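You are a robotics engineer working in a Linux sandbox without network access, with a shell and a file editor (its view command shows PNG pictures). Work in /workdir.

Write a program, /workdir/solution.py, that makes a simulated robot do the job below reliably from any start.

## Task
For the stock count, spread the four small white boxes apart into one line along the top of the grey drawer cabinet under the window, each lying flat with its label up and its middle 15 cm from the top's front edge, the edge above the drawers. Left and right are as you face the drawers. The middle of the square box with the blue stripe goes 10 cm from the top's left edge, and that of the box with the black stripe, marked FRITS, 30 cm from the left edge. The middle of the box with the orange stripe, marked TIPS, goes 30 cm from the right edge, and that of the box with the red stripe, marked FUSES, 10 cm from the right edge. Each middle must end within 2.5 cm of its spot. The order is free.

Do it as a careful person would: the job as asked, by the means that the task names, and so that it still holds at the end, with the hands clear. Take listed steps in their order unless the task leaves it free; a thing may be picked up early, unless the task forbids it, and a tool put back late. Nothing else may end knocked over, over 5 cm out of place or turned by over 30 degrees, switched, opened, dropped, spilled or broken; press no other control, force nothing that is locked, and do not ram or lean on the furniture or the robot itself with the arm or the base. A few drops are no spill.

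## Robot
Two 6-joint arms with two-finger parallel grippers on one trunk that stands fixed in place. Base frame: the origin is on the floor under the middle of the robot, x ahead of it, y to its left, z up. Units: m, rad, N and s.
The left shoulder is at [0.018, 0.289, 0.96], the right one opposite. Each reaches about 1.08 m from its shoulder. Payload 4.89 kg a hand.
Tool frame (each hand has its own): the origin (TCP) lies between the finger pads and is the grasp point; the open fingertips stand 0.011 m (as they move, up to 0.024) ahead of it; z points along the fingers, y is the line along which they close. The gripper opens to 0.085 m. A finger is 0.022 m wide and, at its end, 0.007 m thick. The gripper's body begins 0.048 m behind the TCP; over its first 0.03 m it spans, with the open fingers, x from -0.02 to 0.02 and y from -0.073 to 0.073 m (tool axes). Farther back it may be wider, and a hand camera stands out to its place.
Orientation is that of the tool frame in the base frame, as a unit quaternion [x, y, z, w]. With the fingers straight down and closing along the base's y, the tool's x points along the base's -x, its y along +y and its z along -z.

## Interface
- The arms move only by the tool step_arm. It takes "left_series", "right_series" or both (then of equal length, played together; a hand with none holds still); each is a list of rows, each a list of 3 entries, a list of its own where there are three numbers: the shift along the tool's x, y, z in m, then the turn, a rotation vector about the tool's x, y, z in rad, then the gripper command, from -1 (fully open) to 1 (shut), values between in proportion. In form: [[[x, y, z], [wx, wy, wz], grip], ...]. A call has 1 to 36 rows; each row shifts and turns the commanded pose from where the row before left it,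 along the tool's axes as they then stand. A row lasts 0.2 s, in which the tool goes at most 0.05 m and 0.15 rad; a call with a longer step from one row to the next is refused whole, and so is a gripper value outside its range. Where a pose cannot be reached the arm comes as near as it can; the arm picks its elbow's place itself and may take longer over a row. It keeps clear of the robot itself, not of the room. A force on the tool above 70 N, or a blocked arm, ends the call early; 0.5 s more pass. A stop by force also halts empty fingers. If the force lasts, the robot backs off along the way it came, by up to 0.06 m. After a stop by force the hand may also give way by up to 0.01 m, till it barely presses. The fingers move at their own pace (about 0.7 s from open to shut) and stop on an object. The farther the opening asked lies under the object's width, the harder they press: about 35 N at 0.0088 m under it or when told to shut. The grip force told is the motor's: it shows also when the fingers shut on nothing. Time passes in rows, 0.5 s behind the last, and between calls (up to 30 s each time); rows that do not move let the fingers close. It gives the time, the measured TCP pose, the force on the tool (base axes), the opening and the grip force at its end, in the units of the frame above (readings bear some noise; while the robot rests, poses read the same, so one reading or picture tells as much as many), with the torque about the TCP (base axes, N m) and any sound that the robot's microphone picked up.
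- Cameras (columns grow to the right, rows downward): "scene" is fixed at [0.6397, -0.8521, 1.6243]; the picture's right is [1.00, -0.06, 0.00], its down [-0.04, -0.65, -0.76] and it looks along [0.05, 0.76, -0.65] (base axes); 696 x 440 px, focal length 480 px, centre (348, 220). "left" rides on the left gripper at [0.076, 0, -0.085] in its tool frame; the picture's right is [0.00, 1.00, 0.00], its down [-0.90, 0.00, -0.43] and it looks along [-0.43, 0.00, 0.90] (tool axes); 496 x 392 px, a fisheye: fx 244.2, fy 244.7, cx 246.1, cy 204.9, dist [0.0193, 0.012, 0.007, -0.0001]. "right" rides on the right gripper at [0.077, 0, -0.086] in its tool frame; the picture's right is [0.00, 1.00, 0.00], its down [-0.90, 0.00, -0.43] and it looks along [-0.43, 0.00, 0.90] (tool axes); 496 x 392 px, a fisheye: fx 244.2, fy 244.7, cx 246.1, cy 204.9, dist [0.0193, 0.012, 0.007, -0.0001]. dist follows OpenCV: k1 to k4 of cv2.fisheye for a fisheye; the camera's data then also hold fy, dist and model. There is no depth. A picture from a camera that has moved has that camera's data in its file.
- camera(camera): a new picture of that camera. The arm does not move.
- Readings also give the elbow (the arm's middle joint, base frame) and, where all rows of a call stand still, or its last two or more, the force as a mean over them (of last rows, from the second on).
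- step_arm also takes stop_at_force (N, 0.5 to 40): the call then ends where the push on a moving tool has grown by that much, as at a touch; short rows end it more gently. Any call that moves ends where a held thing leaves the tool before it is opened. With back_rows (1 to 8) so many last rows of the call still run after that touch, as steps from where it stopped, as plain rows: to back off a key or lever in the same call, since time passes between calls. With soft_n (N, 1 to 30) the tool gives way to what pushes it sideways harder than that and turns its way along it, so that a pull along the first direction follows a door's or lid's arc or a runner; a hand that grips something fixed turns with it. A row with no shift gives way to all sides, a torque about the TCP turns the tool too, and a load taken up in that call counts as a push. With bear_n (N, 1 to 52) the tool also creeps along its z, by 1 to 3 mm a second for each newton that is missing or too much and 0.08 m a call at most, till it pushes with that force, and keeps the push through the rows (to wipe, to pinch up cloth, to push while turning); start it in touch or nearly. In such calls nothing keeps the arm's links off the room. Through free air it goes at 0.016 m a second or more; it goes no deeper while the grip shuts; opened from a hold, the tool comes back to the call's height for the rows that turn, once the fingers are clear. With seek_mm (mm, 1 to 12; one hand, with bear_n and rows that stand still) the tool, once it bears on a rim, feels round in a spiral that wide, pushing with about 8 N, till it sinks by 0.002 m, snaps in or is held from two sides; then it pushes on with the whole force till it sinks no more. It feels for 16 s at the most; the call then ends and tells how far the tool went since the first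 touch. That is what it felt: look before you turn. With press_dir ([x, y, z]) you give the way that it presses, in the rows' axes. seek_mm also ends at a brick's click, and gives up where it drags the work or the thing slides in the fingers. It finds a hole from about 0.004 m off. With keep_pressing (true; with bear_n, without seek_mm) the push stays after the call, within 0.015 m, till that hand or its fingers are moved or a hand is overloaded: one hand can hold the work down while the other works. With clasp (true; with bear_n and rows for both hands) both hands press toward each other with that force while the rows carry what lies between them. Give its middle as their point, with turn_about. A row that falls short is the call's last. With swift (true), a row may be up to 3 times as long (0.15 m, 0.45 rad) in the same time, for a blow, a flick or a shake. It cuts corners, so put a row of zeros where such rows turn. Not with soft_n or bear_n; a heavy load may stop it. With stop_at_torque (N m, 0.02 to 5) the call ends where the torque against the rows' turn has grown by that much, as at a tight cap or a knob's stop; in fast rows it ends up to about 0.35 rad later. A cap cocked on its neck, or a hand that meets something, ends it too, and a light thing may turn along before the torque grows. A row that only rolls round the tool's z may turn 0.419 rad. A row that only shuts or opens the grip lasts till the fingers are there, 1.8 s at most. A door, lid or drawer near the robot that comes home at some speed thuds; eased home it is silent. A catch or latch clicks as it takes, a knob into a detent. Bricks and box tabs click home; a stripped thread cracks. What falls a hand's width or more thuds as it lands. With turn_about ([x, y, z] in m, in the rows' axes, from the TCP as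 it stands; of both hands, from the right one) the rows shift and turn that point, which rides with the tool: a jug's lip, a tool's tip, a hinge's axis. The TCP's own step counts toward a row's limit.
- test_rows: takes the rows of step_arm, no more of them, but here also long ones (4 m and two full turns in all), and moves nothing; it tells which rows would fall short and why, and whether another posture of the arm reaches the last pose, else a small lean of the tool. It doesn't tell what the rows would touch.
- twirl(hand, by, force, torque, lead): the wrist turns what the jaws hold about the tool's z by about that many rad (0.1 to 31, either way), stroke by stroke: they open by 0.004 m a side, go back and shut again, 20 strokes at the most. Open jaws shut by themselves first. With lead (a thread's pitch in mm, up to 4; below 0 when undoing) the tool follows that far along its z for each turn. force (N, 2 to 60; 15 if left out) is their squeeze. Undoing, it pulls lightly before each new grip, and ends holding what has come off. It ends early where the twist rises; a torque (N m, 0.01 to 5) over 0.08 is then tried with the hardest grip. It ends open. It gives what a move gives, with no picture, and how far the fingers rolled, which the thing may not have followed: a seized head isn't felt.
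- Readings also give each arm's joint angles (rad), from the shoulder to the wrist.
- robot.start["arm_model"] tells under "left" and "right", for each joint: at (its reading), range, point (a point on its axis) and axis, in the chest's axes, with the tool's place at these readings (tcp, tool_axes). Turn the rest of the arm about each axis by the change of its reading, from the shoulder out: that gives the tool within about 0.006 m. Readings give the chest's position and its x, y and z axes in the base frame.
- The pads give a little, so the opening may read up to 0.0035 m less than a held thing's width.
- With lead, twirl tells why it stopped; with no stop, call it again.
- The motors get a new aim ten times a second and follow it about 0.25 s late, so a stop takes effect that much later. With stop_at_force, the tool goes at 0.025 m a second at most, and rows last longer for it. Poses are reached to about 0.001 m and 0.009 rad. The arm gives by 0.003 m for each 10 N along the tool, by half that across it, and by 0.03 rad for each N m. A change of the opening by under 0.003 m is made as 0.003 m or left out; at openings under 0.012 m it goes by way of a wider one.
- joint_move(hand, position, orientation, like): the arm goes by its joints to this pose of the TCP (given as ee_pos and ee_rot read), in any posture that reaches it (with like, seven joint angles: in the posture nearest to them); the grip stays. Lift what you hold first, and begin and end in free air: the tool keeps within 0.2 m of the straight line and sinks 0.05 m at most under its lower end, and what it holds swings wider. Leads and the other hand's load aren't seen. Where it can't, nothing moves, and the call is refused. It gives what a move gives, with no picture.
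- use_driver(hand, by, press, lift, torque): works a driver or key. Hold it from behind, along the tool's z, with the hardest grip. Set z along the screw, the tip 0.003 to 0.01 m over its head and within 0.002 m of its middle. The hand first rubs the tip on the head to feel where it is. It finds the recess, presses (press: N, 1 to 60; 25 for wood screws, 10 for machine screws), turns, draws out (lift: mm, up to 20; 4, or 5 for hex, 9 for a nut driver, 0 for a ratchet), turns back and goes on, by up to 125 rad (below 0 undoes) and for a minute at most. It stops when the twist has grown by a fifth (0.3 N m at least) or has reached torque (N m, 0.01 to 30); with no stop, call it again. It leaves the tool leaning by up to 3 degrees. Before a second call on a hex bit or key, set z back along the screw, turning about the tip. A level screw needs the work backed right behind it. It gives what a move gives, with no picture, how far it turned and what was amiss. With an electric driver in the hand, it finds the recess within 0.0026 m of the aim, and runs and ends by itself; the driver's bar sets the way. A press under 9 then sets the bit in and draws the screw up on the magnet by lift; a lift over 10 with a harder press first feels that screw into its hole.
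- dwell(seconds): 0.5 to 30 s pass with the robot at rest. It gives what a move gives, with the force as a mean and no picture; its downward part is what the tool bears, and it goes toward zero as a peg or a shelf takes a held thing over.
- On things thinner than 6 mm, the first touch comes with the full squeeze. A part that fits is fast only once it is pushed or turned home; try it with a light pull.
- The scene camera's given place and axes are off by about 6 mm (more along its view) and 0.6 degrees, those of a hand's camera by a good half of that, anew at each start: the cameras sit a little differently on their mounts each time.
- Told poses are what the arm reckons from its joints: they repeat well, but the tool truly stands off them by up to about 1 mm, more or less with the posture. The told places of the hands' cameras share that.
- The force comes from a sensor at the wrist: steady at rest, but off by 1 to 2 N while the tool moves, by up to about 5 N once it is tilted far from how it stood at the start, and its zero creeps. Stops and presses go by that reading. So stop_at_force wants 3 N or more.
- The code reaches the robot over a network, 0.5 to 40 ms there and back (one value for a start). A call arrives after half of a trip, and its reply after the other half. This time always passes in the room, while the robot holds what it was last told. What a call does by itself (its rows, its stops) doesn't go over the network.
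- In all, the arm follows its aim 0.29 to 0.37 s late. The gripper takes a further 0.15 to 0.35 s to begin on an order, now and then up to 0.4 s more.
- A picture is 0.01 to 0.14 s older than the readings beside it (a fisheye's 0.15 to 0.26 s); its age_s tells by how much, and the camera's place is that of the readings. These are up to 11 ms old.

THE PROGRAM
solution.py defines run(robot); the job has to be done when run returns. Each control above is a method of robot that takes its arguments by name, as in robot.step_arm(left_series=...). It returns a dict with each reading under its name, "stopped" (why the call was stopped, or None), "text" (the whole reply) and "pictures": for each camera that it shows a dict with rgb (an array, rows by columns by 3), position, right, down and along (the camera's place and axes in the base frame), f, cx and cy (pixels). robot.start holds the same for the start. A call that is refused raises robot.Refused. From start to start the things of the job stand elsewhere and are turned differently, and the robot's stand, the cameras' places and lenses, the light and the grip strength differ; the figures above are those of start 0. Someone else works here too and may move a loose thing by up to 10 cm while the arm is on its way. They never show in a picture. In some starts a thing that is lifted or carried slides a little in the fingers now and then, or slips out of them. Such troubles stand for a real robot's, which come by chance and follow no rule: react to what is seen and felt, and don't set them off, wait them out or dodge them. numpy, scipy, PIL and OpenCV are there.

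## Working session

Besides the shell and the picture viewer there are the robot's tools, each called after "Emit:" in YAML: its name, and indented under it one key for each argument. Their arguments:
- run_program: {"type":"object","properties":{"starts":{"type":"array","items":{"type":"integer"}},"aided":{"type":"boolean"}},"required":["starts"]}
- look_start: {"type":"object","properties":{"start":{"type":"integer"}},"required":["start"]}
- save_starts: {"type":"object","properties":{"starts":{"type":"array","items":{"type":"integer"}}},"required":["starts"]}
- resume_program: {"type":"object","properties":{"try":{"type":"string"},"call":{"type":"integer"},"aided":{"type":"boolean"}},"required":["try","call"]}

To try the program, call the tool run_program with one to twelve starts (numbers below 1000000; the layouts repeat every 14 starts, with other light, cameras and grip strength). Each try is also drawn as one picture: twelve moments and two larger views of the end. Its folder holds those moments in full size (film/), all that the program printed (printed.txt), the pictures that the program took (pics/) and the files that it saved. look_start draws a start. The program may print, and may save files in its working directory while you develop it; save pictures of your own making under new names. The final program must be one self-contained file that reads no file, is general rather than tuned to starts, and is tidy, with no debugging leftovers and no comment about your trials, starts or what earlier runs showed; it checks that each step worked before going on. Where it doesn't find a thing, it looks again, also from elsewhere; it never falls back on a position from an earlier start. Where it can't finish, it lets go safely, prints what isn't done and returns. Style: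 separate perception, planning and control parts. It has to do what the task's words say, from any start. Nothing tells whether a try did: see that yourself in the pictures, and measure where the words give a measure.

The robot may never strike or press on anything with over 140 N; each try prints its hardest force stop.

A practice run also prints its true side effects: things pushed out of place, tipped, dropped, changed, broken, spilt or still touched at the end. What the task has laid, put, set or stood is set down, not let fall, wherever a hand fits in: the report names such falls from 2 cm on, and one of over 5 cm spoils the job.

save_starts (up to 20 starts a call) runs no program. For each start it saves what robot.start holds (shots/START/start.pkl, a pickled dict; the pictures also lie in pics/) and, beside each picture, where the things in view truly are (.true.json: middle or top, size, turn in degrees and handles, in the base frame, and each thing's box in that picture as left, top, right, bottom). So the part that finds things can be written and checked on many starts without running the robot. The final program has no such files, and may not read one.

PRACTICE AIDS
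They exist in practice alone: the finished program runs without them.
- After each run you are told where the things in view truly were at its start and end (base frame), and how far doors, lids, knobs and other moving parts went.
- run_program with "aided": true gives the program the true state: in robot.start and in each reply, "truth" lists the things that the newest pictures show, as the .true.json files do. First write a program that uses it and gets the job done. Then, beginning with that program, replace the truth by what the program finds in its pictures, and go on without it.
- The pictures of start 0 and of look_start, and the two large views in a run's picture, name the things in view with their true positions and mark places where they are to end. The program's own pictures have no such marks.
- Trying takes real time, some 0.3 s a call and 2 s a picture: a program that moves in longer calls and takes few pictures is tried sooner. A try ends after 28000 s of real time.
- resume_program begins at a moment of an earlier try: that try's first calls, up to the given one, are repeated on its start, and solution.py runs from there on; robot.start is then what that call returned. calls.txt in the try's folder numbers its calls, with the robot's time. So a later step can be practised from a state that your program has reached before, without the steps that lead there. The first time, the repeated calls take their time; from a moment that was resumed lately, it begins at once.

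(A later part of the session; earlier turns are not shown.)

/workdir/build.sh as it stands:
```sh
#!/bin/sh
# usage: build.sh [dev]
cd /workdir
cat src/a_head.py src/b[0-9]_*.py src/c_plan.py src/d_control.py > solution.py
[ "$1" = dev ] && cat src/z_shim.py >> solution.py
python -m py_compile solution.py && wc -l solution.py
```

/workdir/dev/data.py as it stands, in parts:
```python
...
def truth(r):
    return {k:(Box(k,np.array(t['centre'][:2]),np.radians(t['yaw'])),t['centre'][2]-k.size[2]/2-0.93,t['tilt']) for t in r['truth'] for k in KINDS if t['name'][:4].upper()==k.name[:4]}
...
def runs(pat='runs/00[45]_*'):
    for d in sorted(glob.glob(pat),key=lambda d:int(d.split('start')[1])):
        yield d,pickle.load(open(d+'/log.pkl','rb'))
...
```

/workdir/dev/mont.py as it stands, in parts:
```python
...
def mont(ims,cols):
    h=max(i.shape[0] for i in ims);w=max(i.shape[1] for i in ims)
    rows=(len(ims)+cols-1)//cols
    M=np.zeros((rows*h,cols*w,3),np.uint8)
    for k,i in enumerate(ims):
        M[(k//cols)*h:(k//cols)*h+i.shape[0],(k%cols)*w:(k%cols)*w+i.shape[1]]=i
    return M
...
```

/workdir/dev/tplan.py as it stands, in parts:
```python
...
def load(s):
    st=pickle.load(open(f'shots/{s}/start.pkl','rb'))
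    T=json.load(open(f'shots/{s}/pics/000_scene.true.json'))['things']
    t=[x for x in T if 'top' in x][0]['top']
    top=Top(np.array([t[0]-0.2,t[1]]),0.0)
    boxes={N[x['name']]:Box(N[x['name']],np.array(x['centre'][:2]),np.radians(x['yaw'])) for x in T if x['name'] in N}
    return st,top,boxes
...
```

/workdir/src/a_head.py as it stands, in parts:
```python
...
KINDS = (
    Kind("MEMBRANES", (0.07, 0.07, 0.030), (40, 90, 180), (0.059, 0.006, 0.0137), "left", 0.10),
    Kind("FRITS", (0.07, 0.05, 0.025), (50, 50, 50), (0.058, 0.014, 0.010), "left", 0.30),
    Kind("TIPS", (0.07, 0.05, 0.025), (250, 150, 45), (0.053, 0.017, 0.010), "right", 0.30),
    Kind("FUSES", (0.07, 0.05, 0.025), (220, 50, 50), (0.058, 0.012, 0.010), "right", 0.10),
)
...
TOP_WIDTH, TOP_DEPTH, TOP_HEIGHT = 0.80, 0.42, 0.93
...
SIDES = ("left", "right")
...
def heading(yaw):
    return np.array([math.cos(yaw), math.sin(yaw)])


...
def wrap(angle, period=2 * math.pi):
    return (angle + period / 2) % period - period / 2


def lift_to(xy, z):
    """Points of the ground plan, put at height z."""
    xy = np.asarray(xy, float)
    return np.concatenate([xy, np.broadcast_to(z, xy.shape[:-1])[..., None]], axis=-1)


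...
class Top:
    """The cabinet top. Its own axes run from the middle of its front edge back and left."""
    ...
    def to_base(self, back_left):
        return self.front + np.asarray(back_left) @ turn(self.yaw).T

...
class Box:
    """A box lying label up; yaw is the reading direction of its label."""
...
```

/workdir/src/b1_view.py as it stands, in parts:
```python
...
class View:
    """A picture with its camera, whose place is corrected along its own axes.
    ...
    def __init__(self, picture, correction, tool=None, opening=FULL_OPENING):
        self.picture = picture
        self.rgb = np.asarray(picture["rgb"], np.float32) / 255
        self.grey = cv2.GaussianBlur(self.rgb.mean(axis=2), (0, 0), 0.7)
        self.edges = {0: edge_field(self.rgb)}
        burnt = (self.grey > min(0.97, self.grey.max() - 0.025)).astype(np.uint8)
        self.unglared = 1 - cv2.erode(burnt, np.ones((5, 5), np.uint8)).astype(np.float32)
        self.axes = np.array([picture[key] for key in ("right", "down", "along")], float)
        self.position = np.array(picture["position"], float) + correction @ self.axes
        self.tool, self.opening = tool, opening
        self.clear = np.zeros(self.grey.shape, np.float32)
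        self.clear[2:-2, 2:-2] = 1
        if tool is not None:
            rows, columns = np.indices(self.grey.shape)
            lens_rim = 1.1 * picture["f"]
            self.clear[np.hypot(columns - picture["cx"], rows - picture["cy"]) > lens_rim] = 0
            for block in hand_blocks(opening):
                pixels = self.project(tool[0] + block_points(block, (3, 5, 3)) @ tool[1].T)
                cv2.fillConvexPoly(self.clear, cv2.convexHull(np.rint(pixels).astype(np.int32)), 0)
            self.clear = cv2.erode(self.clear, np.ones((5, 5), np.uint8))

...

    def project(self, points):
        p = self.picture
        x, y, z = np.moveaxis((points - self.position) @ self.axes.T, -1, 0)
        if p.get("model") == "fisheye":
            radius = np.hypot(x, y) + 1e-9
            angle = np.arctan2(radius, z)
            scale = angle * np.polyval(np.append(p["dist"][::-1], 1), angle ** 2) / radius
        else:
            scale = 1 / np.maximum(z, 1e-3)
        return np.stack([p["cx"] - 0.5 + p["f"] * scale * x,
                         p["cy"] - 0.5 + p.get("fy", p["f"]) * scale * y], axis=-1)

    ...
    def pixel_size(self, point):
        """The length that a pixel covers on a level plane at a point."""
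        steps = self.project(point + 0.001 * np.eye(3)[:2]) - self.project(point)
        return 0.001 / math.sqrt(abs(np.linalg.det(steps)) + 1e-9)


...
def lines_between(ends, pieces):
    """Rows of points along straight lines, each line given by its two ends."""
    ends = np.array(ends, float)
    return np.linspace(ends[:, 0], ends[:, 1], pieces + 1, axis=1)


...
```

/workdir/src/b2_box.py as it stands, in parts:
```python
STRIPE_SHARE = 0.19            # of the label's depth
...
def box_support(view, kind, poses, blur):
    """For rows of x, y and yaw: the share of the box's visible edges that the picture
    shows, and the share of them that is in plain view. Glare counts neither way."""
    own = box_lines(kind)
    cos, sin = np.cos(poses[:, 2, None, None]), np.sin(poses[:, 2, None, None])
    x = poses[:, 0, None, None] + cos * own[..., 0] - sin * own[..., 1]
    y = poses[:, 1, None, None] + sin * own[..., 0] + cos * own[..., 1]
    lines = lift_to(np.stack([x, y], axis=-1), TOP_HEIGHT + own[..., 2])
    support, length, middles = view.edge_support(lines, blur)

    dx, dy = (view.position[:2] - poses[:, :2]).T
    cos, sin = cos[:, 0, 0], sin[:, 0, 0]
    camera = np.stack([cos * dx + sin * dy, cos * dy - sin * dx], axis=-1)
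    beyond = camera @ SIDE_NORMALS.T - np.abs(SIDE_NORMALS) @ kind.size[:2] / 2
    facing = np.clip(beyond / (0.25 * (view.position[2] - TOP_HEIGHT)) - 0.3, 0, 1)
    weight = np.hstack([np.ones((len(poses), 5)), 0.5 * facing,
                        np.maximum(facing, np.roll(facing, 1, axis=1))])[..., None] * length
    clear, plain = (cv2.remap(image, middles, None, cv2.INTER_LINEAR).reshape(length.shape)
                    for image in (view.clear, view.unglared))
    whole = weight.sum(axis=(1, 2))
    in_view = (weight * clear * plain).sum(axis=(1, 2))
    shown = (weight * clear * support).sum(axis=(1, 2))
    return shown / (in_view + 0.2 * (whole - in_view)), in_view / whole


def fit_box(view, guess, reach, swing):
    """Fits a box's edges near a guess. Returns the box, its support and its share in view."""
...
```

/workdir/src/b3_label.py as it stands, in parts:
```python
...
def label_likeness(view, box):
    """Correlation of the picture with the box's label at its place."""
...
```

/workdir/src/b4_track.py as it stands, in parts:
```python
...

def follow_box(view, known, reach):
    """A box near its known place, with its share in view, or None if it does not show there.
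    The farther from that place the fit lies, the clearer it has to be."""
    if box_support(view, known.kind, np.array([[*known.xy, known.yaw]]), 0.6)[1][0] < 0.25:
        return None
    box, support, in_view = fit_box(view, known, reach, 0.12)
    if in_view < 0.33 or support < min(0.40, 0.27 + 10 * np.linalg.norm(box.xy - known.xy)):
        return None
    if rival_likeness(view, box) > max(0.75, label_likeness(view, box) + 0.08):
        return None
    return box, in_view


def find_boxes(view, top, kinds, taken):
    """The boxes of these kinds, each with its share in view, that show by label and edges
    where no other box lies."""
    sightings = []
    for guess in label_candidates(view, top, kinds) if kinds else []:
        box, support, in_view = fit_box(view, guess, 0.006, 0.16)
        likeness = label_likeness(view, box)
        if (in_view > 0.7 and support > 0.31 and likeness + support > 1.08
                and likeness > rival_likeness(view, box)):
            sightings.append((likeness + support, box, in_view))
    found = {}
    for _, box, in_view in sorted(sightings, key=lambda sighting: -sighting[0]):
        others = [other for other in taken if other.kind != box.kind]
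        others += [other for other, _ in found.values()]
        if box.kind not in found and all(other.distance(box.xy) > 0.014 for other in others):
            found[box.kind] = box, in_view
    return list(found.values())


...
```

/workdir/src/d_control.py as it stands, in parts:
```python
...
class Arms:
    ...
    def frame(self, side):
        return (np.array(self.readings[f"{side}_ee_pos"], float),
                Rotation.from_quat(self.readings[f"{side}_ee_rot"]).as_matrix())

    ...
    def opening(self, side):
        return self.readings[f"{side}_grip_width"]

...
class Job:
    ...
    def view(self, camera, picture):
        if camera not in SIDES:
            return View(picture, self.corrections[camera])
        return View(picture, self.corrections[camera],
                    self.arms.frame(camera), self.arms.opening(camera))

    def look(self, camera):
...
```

View /workdir/dev/a.png

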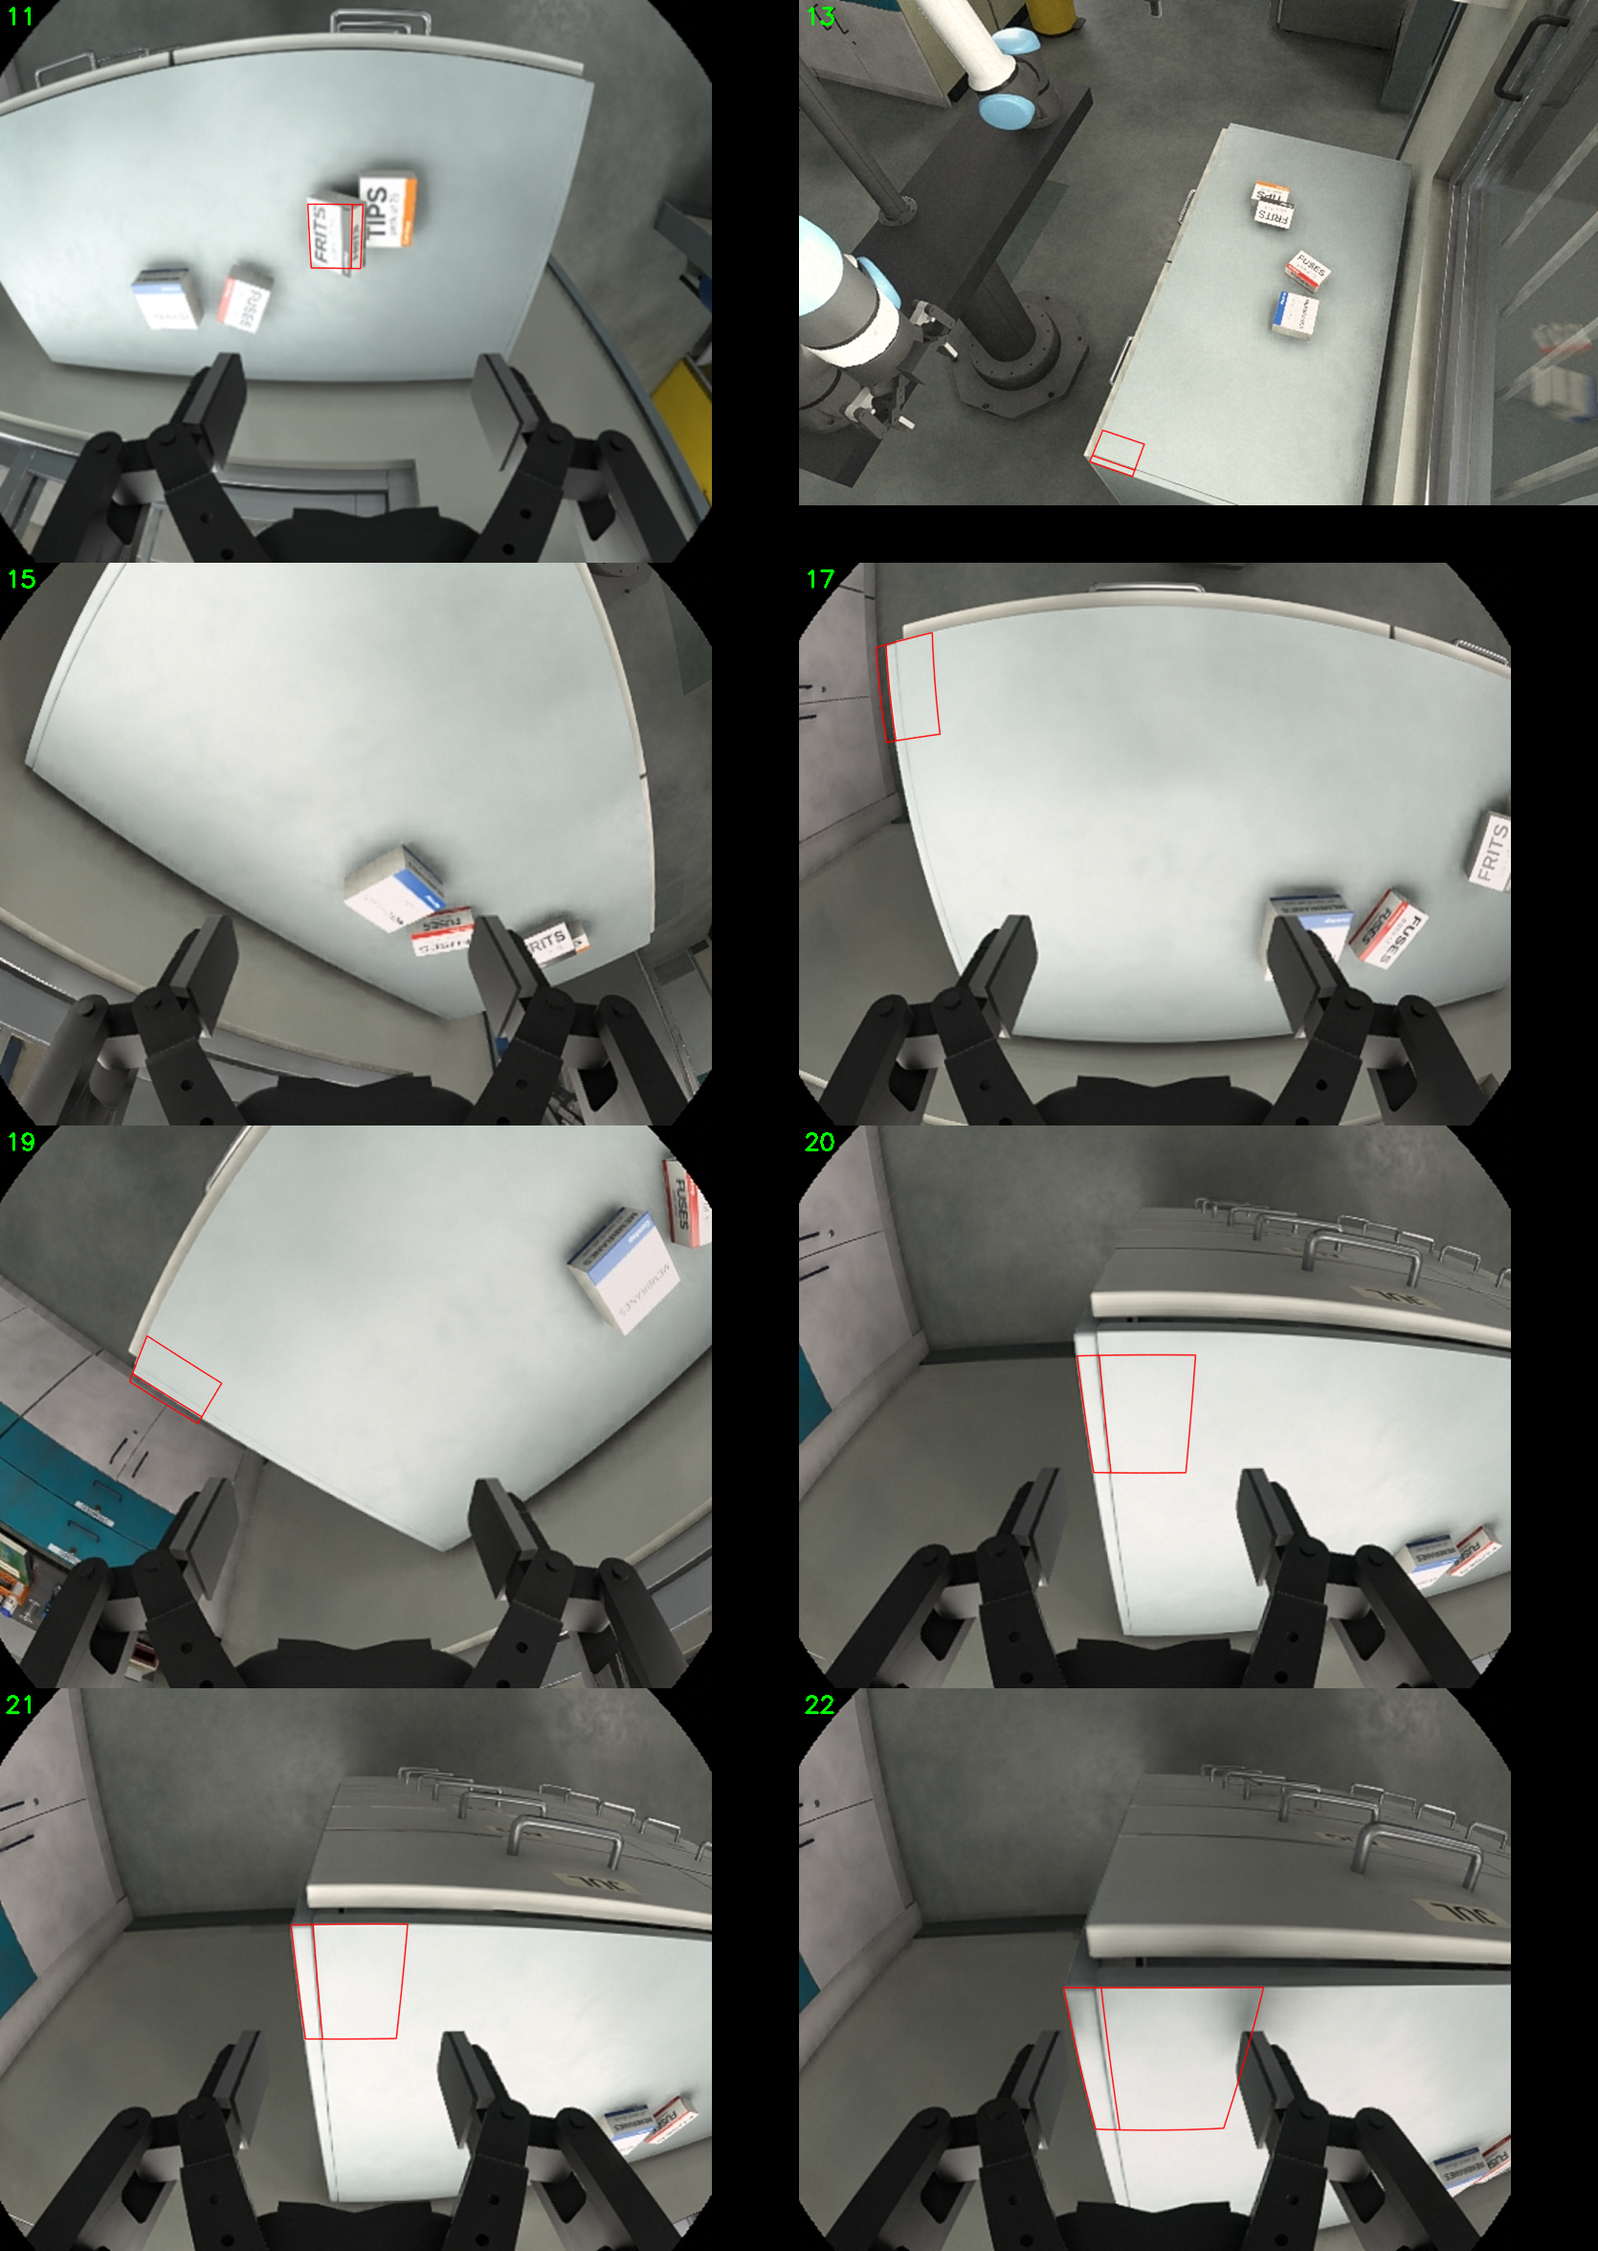

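```bash
cd /workdir && ls runs | cut -d_ -f1 | uniq -c; nproc; cat > dev/twin.py <<'EOF'
from dev.data import *
from multiprocessing import Pool
def twin(box):
    return Box(box.kind, box.xy + STRIPE_SHARE*box.kind.size[1]*heading(box.yaw+math.pi/2), wrap(box.yaw+math.pi))
def job(d):
    log=pickle.load(open(d+'/log.pkl','rb'))
    if 'truth' not in log[0]: return []
    cor=cal(log);out=[]
    for i,r in enumerate(log[1:],1):
        c=list(r['pictures'])[0]
        if c=='scene' or 'truth' not in r: continue
        v=view(r,c,cor)
        for k,(b,dz,tilt) in truth(r).items():
            if tilt>3 or abs(dz)>0.003: continue
            if box_support(v,k,np.array([[*b.xy,b.yaw]]),0.6)[1][0]<0.25: continue
            f,s,iv=fit_box(v,b,0.004,0.04)
            if iv<0.33 or s<0.27: continue
            g,s2,iv2=fit_box(v,twin(f),0.004,0.04)
            out.append((d[5:],i,k.name[:3],s,s2,iv,iv2,label_likeness(v,f),label_likeness(v,g),v.pixel_size(np.append(b.xy,0.955))))
    return out
if __name__=='__main__':
    ds=sorted(glob.glob('runs/00[4-7]_*'))
    with Pool(4) as p: res=sum(p.map(job,ds),[])
    pickle.dump(res,open('dev/twin.pkl','wb'));print(len(res))
EOF
time OMP_NUM_THREADS=1 python -m dev.twin
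```

```text
      1 002
      1 003
      2 004
     12 005
      3 008
     12 009
      3 010
      6 011
2
933
real	0m36.690s
user	1m8.109s
sys	0m1.974s
```

```bash
cd /workdir && cat > dev/twin2.py <<'EOF'
import pickle,numpy as np
res=pickle.load(open('dev/twin.pkl','rb'))
for k in ('MEM','FRI','TIP','FUS'):
    a=np.array([r[3:] for r in res if r[2]==k]);n=[r[:2] for r in res if r[2]==k]
    ds=a[:,1]-a[:,0];dl=a[:,5]-a[:,4]
    print(k,len(a),'ds pct',np.percentile(ds,[5,25,50,75,95,100]).round(2),'dl',np.percentile(dl,[5,50,95,100]).round(2))
    for i in np.argsort(-ds)[:6]: print('   ',n[i],a[i].round(3))
    good=a[:,2]>0.9
    print('  full view',good.sum(),np.percentile(ds[good],[5,25,50,75,95,100]).round(2), np.percentile((ds+0.3*dl)[good],[5,25,50,75,95,100]).round(2))
EOF
python dev/twin2.py
```

```text
MEM 197 ds pct [-0.21 -0.16 -0.12 -0.09 -0.04  0.07] dl [-0.68 -0.28  0.34  0.72]
    ('005_start4', 17) [0.45  0.517 0.632 0.618 0.183 0.56  0.003]
    ('004_start3', 15) [0.382 0.43  0.407 0.33  0.    0.    0.001]
    ('005_start10', 2) [0.476 0.489 0.981 0.895 0.504 0.058 0.002]
    ('005_start9', 2) [ 0.465  0.475  0.912  0.824  0.493 -0.009  0.002]
    ('004_start3', 17) [ 0.505  0.501  0.757  0.732  0.661 -0.019  0.001]
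    ('005_start13', 2) [0.389 0.374 0.887 0.933 0.269 0.06  0.002]
  full view 93 [-0.21 -0.17 -0.14 -0.1  -0.06  0.01] [-0.38 -0.27 -0.22 -0.16 -0.07  0.03]
FRI 248 ds pct [-0.19 -0.14 -0.1  -0.06 -0.01  0.01] dl [-0.98 -0.52  0.    0.53]
    ('005_start7', 3) [0.537 0.552 1.    1.    0.7   0.698 0.001]
    ('005_start2', 37) [0.502 0.513 1.    1.    0.96  0.251 0.002]
    ('005_start13', 21) [0.435 0.431 0.355 0.387 0.    0.    0.   ]
    ('005_start4', 26) [0.504 0.501 1.    1.    0.952 0.308 0.002]
    ('004_start3', 29) [0.478 0.473 1.    1.    0.861 0.325 0.001]
    ('005_start7', 26) [0.5   0.493 1.    1.    0.958 0.418 0.002]
  full view 154 [-0.19 -0.14 -0.1  -0.06 -0.01  0.01] [-0.42 -0.32 -0.25 -0.2  -0.12  0.02]
TIP 268 ds pct [-0.2  -0.15 -0.11 -0.08 -0.02  0.02] dl [-1.05 -0.73  0.    0.22]
    ('005_start6', 29) [0.378 0.402 1.    1.    0.628 0.121 0.002]
    ('005_start2', 34) [ 0.351  0.369  0.563  0.577  0.03  -0.177  0.   ]
    ('005_start4', 19) [0.515 0.526 0.854 0.832 0.179 0.053 0.001]
    ('004_start3', 6) [0.395 0.395 0.389 0.492 0.    0.    0.001]
    ('005_start4', 5) [ 0.406  0.406  0.829  0.827  0.307 -0.026  0.001]
    ('005_start8', 6) [0.383 0.372 0.424 0.524 0.    0.    0.001]
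  full view 144 [-0.2  -0.14 -0.1  -0.09 -0.04  0.02] [-0.45 -0.4  -0.34 -0.28 -0.17 -0.04]
FUS 220 ds pct [-0.19 -0.11 -0.08 -0.04  0.    0.03] dl [-1.12 -0.54  0.19  0.46]
    ('005_start10', 20) [0.331 0.36  0.548 0.357 0.    0.    0.003]
    ('005_start6', 29) [0.3   0.325 0.475 0.627 0.    0.    0.003]
    ('005_start10', 31) [0.358 0.381 0.614 0.401 0.    0.    0.003]
    ('004_start3', 21) [0.38  0.399 0.487 0.595 0.    0.    0.002]
    ('005_start2', 19) [ 0.456  0.471  0.983  0.911  0.495 -0.028  0.002]
    ('005_start8', 26) [0.378 0.389 0.994 1.    0.404 0.454 0.002]
  full view 113 [-0.2  -0.12 -0.08 -0.05 -0.01  0.01] [-0.44 -0.37 -0.31 -0.24 -0.1   0.05]
```

```bash
cd /workdir && python - <<'EOF'
import re
def sub(f,a,b):
    s=open(f).read(); assert s.count(a)==1,(f,a,s.count(a)); open(f,'w').write(s.replace(a,b))
f='src/b1_view.py'
sub(f,'''        self.clear = np.zeros(self.grey.shape, np.float32)
''','''        self.off_rim = np.ones(self.grey.shape, np.float32)
        self.clear = np.zeros(self.grey.shape, np.float32)
''')
sub(f,'''    def project(self, points):
''','''    def mark_rim(self, top):
        """Marks where the top's own edges and seams lie, so that they pass for no box's."""
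        ring = np.array([[-1, -1], [1, -1], [1, 1], [-1, 1], [-1, -1]])
        for front, side, back, value in ((0.035, 0.008, 0.012, 0), (-0.005, -0.016, -0.005, 1)):
            half = np.array([(TOP_DEPTH + front + back) / 2, TOP_WIDTH / 2 + side])
            corners = [half[0] - front, 0.0] + ring * half
            outline = lines_between(list(zip(corners, corners[1:])), 30).reshape(-1, 2)
            pixels = self.project(lift_to(top.to_base(outline), TOP_HEIGHT))
            cv2.fillPoly(self.off_rim, [np.rint(pixels).astype(np.int32)], value)

    def project(self, points):
''')
f='src/b2_box.py'
sub(f,'''    shows, and the share of them that is in plain view. Glare counts neither way."""''',
'''    shows, and the share of them that is in plain view. Glare and the top's rim count
    neither for nor against the box."""''')
sub(f,'''    clear, plain = (cv2.remap(image, middles, None, cv2.INTER_LINEAR).reshape(length.shape)
                    for image in (view.clear, view.unglared))
    whole = weight.sum(axis=(1, 2))
    in_view = (weight * clear * plain).sum(axis=(1, 2))
    shown = (weight * clear * support).sum(axis=(1, 2))
    return shown / (in_view + 0.2 * (whole - in_view)), in_view / whole
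''','''    clear, unglared, off_rim = (
        cv2.remap(image, middles, None, cv2.INTER_LINEAR).reshape(length.shape)
        for image in (view.clear, view.unglared, view.off_rim))
    whole, in_view, telling, shown = (
        (weight * share).sum(axis=(1, 2))
        for share in (1, clear * unglared, clear * unglared * off_rim, clear * off_rim * support))
    return shown / (telling + 0.2 * (whole - telling)), in_view / whole
''')
f='src/b4_track.py'
sub(f,'''def follow_box(view, known, reach):''','''def fit_either_way(view, guess, reach, swing):
    """Like fit_box, but a shaded side can pass for the stripe: so the fit gives way to its
    twin, turned half round and shifted by the stripe, where that shows clearly better."""
    fit = box, support, in_view = fit_box(view, guess, reach, swing)
    if in_view < 0.9:
        return fit
    shift = STRIPE_SHARE * box.kind.size[1] * heading(box.yaw + math.pi / 2)
    twin = fit_box(view, Box(box.kind, box.xy + shift, box.yaw + math.pi), 0.002, 0.04)
    if twin[1] > support + 0.04 and label_likeness(view, twin[0]) > label_likeness(view, box) - 0.15:
        return twin
    return fit


def follow_box(view, known, reach):''')
sub(f,'fit_box(view, known, reach, 0.12)','fit_either_way(view, known, reach, 0.12)')
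sub(f,'fit_box(view, guess, 0.006, 0.16)','fit_either_way(view, guess, 0.006, 0.16)')
f='src/d_control.py'
sub(f,'''        if camera not in SIDES:
            return View(picture, self.corrections[camera])
        return View(picture, self.corrections[camera],
                    self.arms.frame(camera), self.arms.opening(camera))
''','''        hand = (self.arms.frame(camera), self.arms.opening(camera)) if camera in SIDES else ()
        view = View(picture, self.corrections[camera], *hand)
        if self.tracker:
            view.mark_rim(self.tracker.top)
        return view
''')
EOF
cat > dev/rim.py <<'EOF'
from dev.data import *
import sys
d,log=next(runs('runs/011_start26'));cor=cal(log);top=Top(np.array([0.619,-0.0005]),np.radians(-0.11));ims=[]
for i in (11,13,17,20,22,107):
    r=log[i];c=list(r['pictures'])[0];v=view(r,c,cor);v.mark_rim(top)
    im=(255*v.rgb[...,::-1]).astype(np.uint8).copy();im[...,2][v.off_rim<0.5]=255
    for g in ((0.659,-0.361,0),(0.639,-0.369,0)):
        print(i,[round(x,2) for x in fit_box(v,Box(KINDS[1],np.array(g[:2]),0.0),0.02,0.12)[1:]],end=' ')
    print([(b.kind.name,b.xy.round(3),round(np.degrees(b.yaw))) for b,_ in find_boxes(v,top,KINDS,[])])
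    ims.append(im)
cv2.imwrite('dev/a.png',mont(ims,3))
EOF
python -m dev.rim
```

```text
11 [0.0, 0.0] 11 [0.0, 0.0] [('TIPS', array([0.762, 0.198]), 179), ('FUSES', array([0.873, 0.041]), -25), ('MEMBRANES', array([ 0.871, -0.059]), -90)]
13 [0.15, 1.0] 13 [0.12, 1.0] [('MEMBRANES', array([ 0.869, -0.047]), -89), ('FUSES', array([0.871, 0.052]), -24), ('TIPS', array([0.759, 0.209]), -179)]
17 [0.24, 1.0] 17 [0.25, 1.0] [('FUSES', array([0.874, 0.043]), -25)]
20 [0.01, 0.83] 20 [0.11, 0.85] [('FUSES', array([0.877, 0.045]), -25)]
22 [0.08, 0.63] 22 [0.07, 0.71] []
107 [0.0, 0.0] 107 [0.0, 0.0] [('FUSES', array([0.87 , 0.043]), -25), ('TIPS', array([0.761, 0.203]), 176)]
```

View /workdir/dev/a.png

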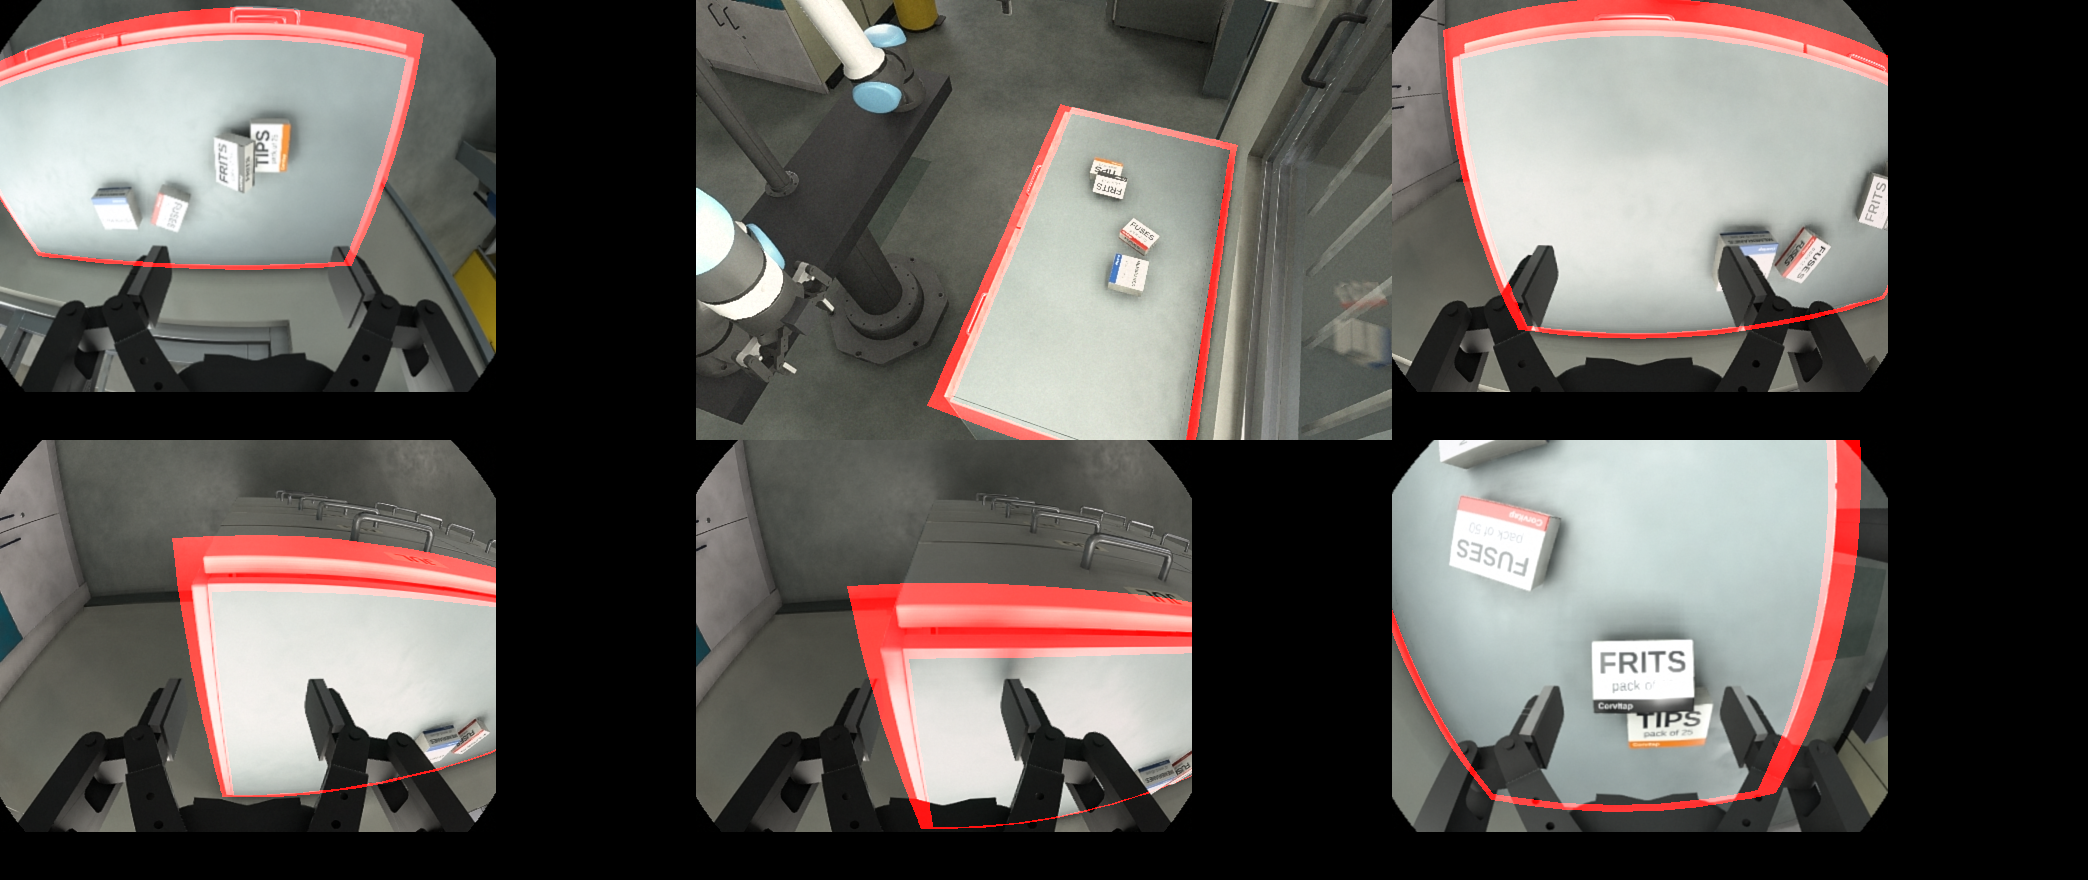

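```bash
cd /workdir && ./build.sh dev && cat dev/score.py
```

```text
1260 solution.py
"""Summarise runs: score.py 'runs/009_*'"""
import sys,glob,re,os
for d in sorted(glob.glob(sys.argv[1]),key=lambda d:int(d.split('start')[1])):
    t=open(d+'/out.txt').read() if os.path.exists(d+'/out.txt') else open(d+'/printed.txt').read()
    L=[l for l in t.splitlines() if not l.startswith('   ')]
    errs=[re.search(r'([\d.]+) cm',l).group(1) if 'cm' in l else '?' for l in L if l.startswith(('Done','Not done'))]
    print(d[5:],' '.join(errs),'picks',t.count('] pick_up 0'),'surveys',t.count('] survey'),[l for l in L if l.startswith('robot time')])
    for l in L:
        if not l.startswith(('Done','robot time')): print('      ',l[:150])
```

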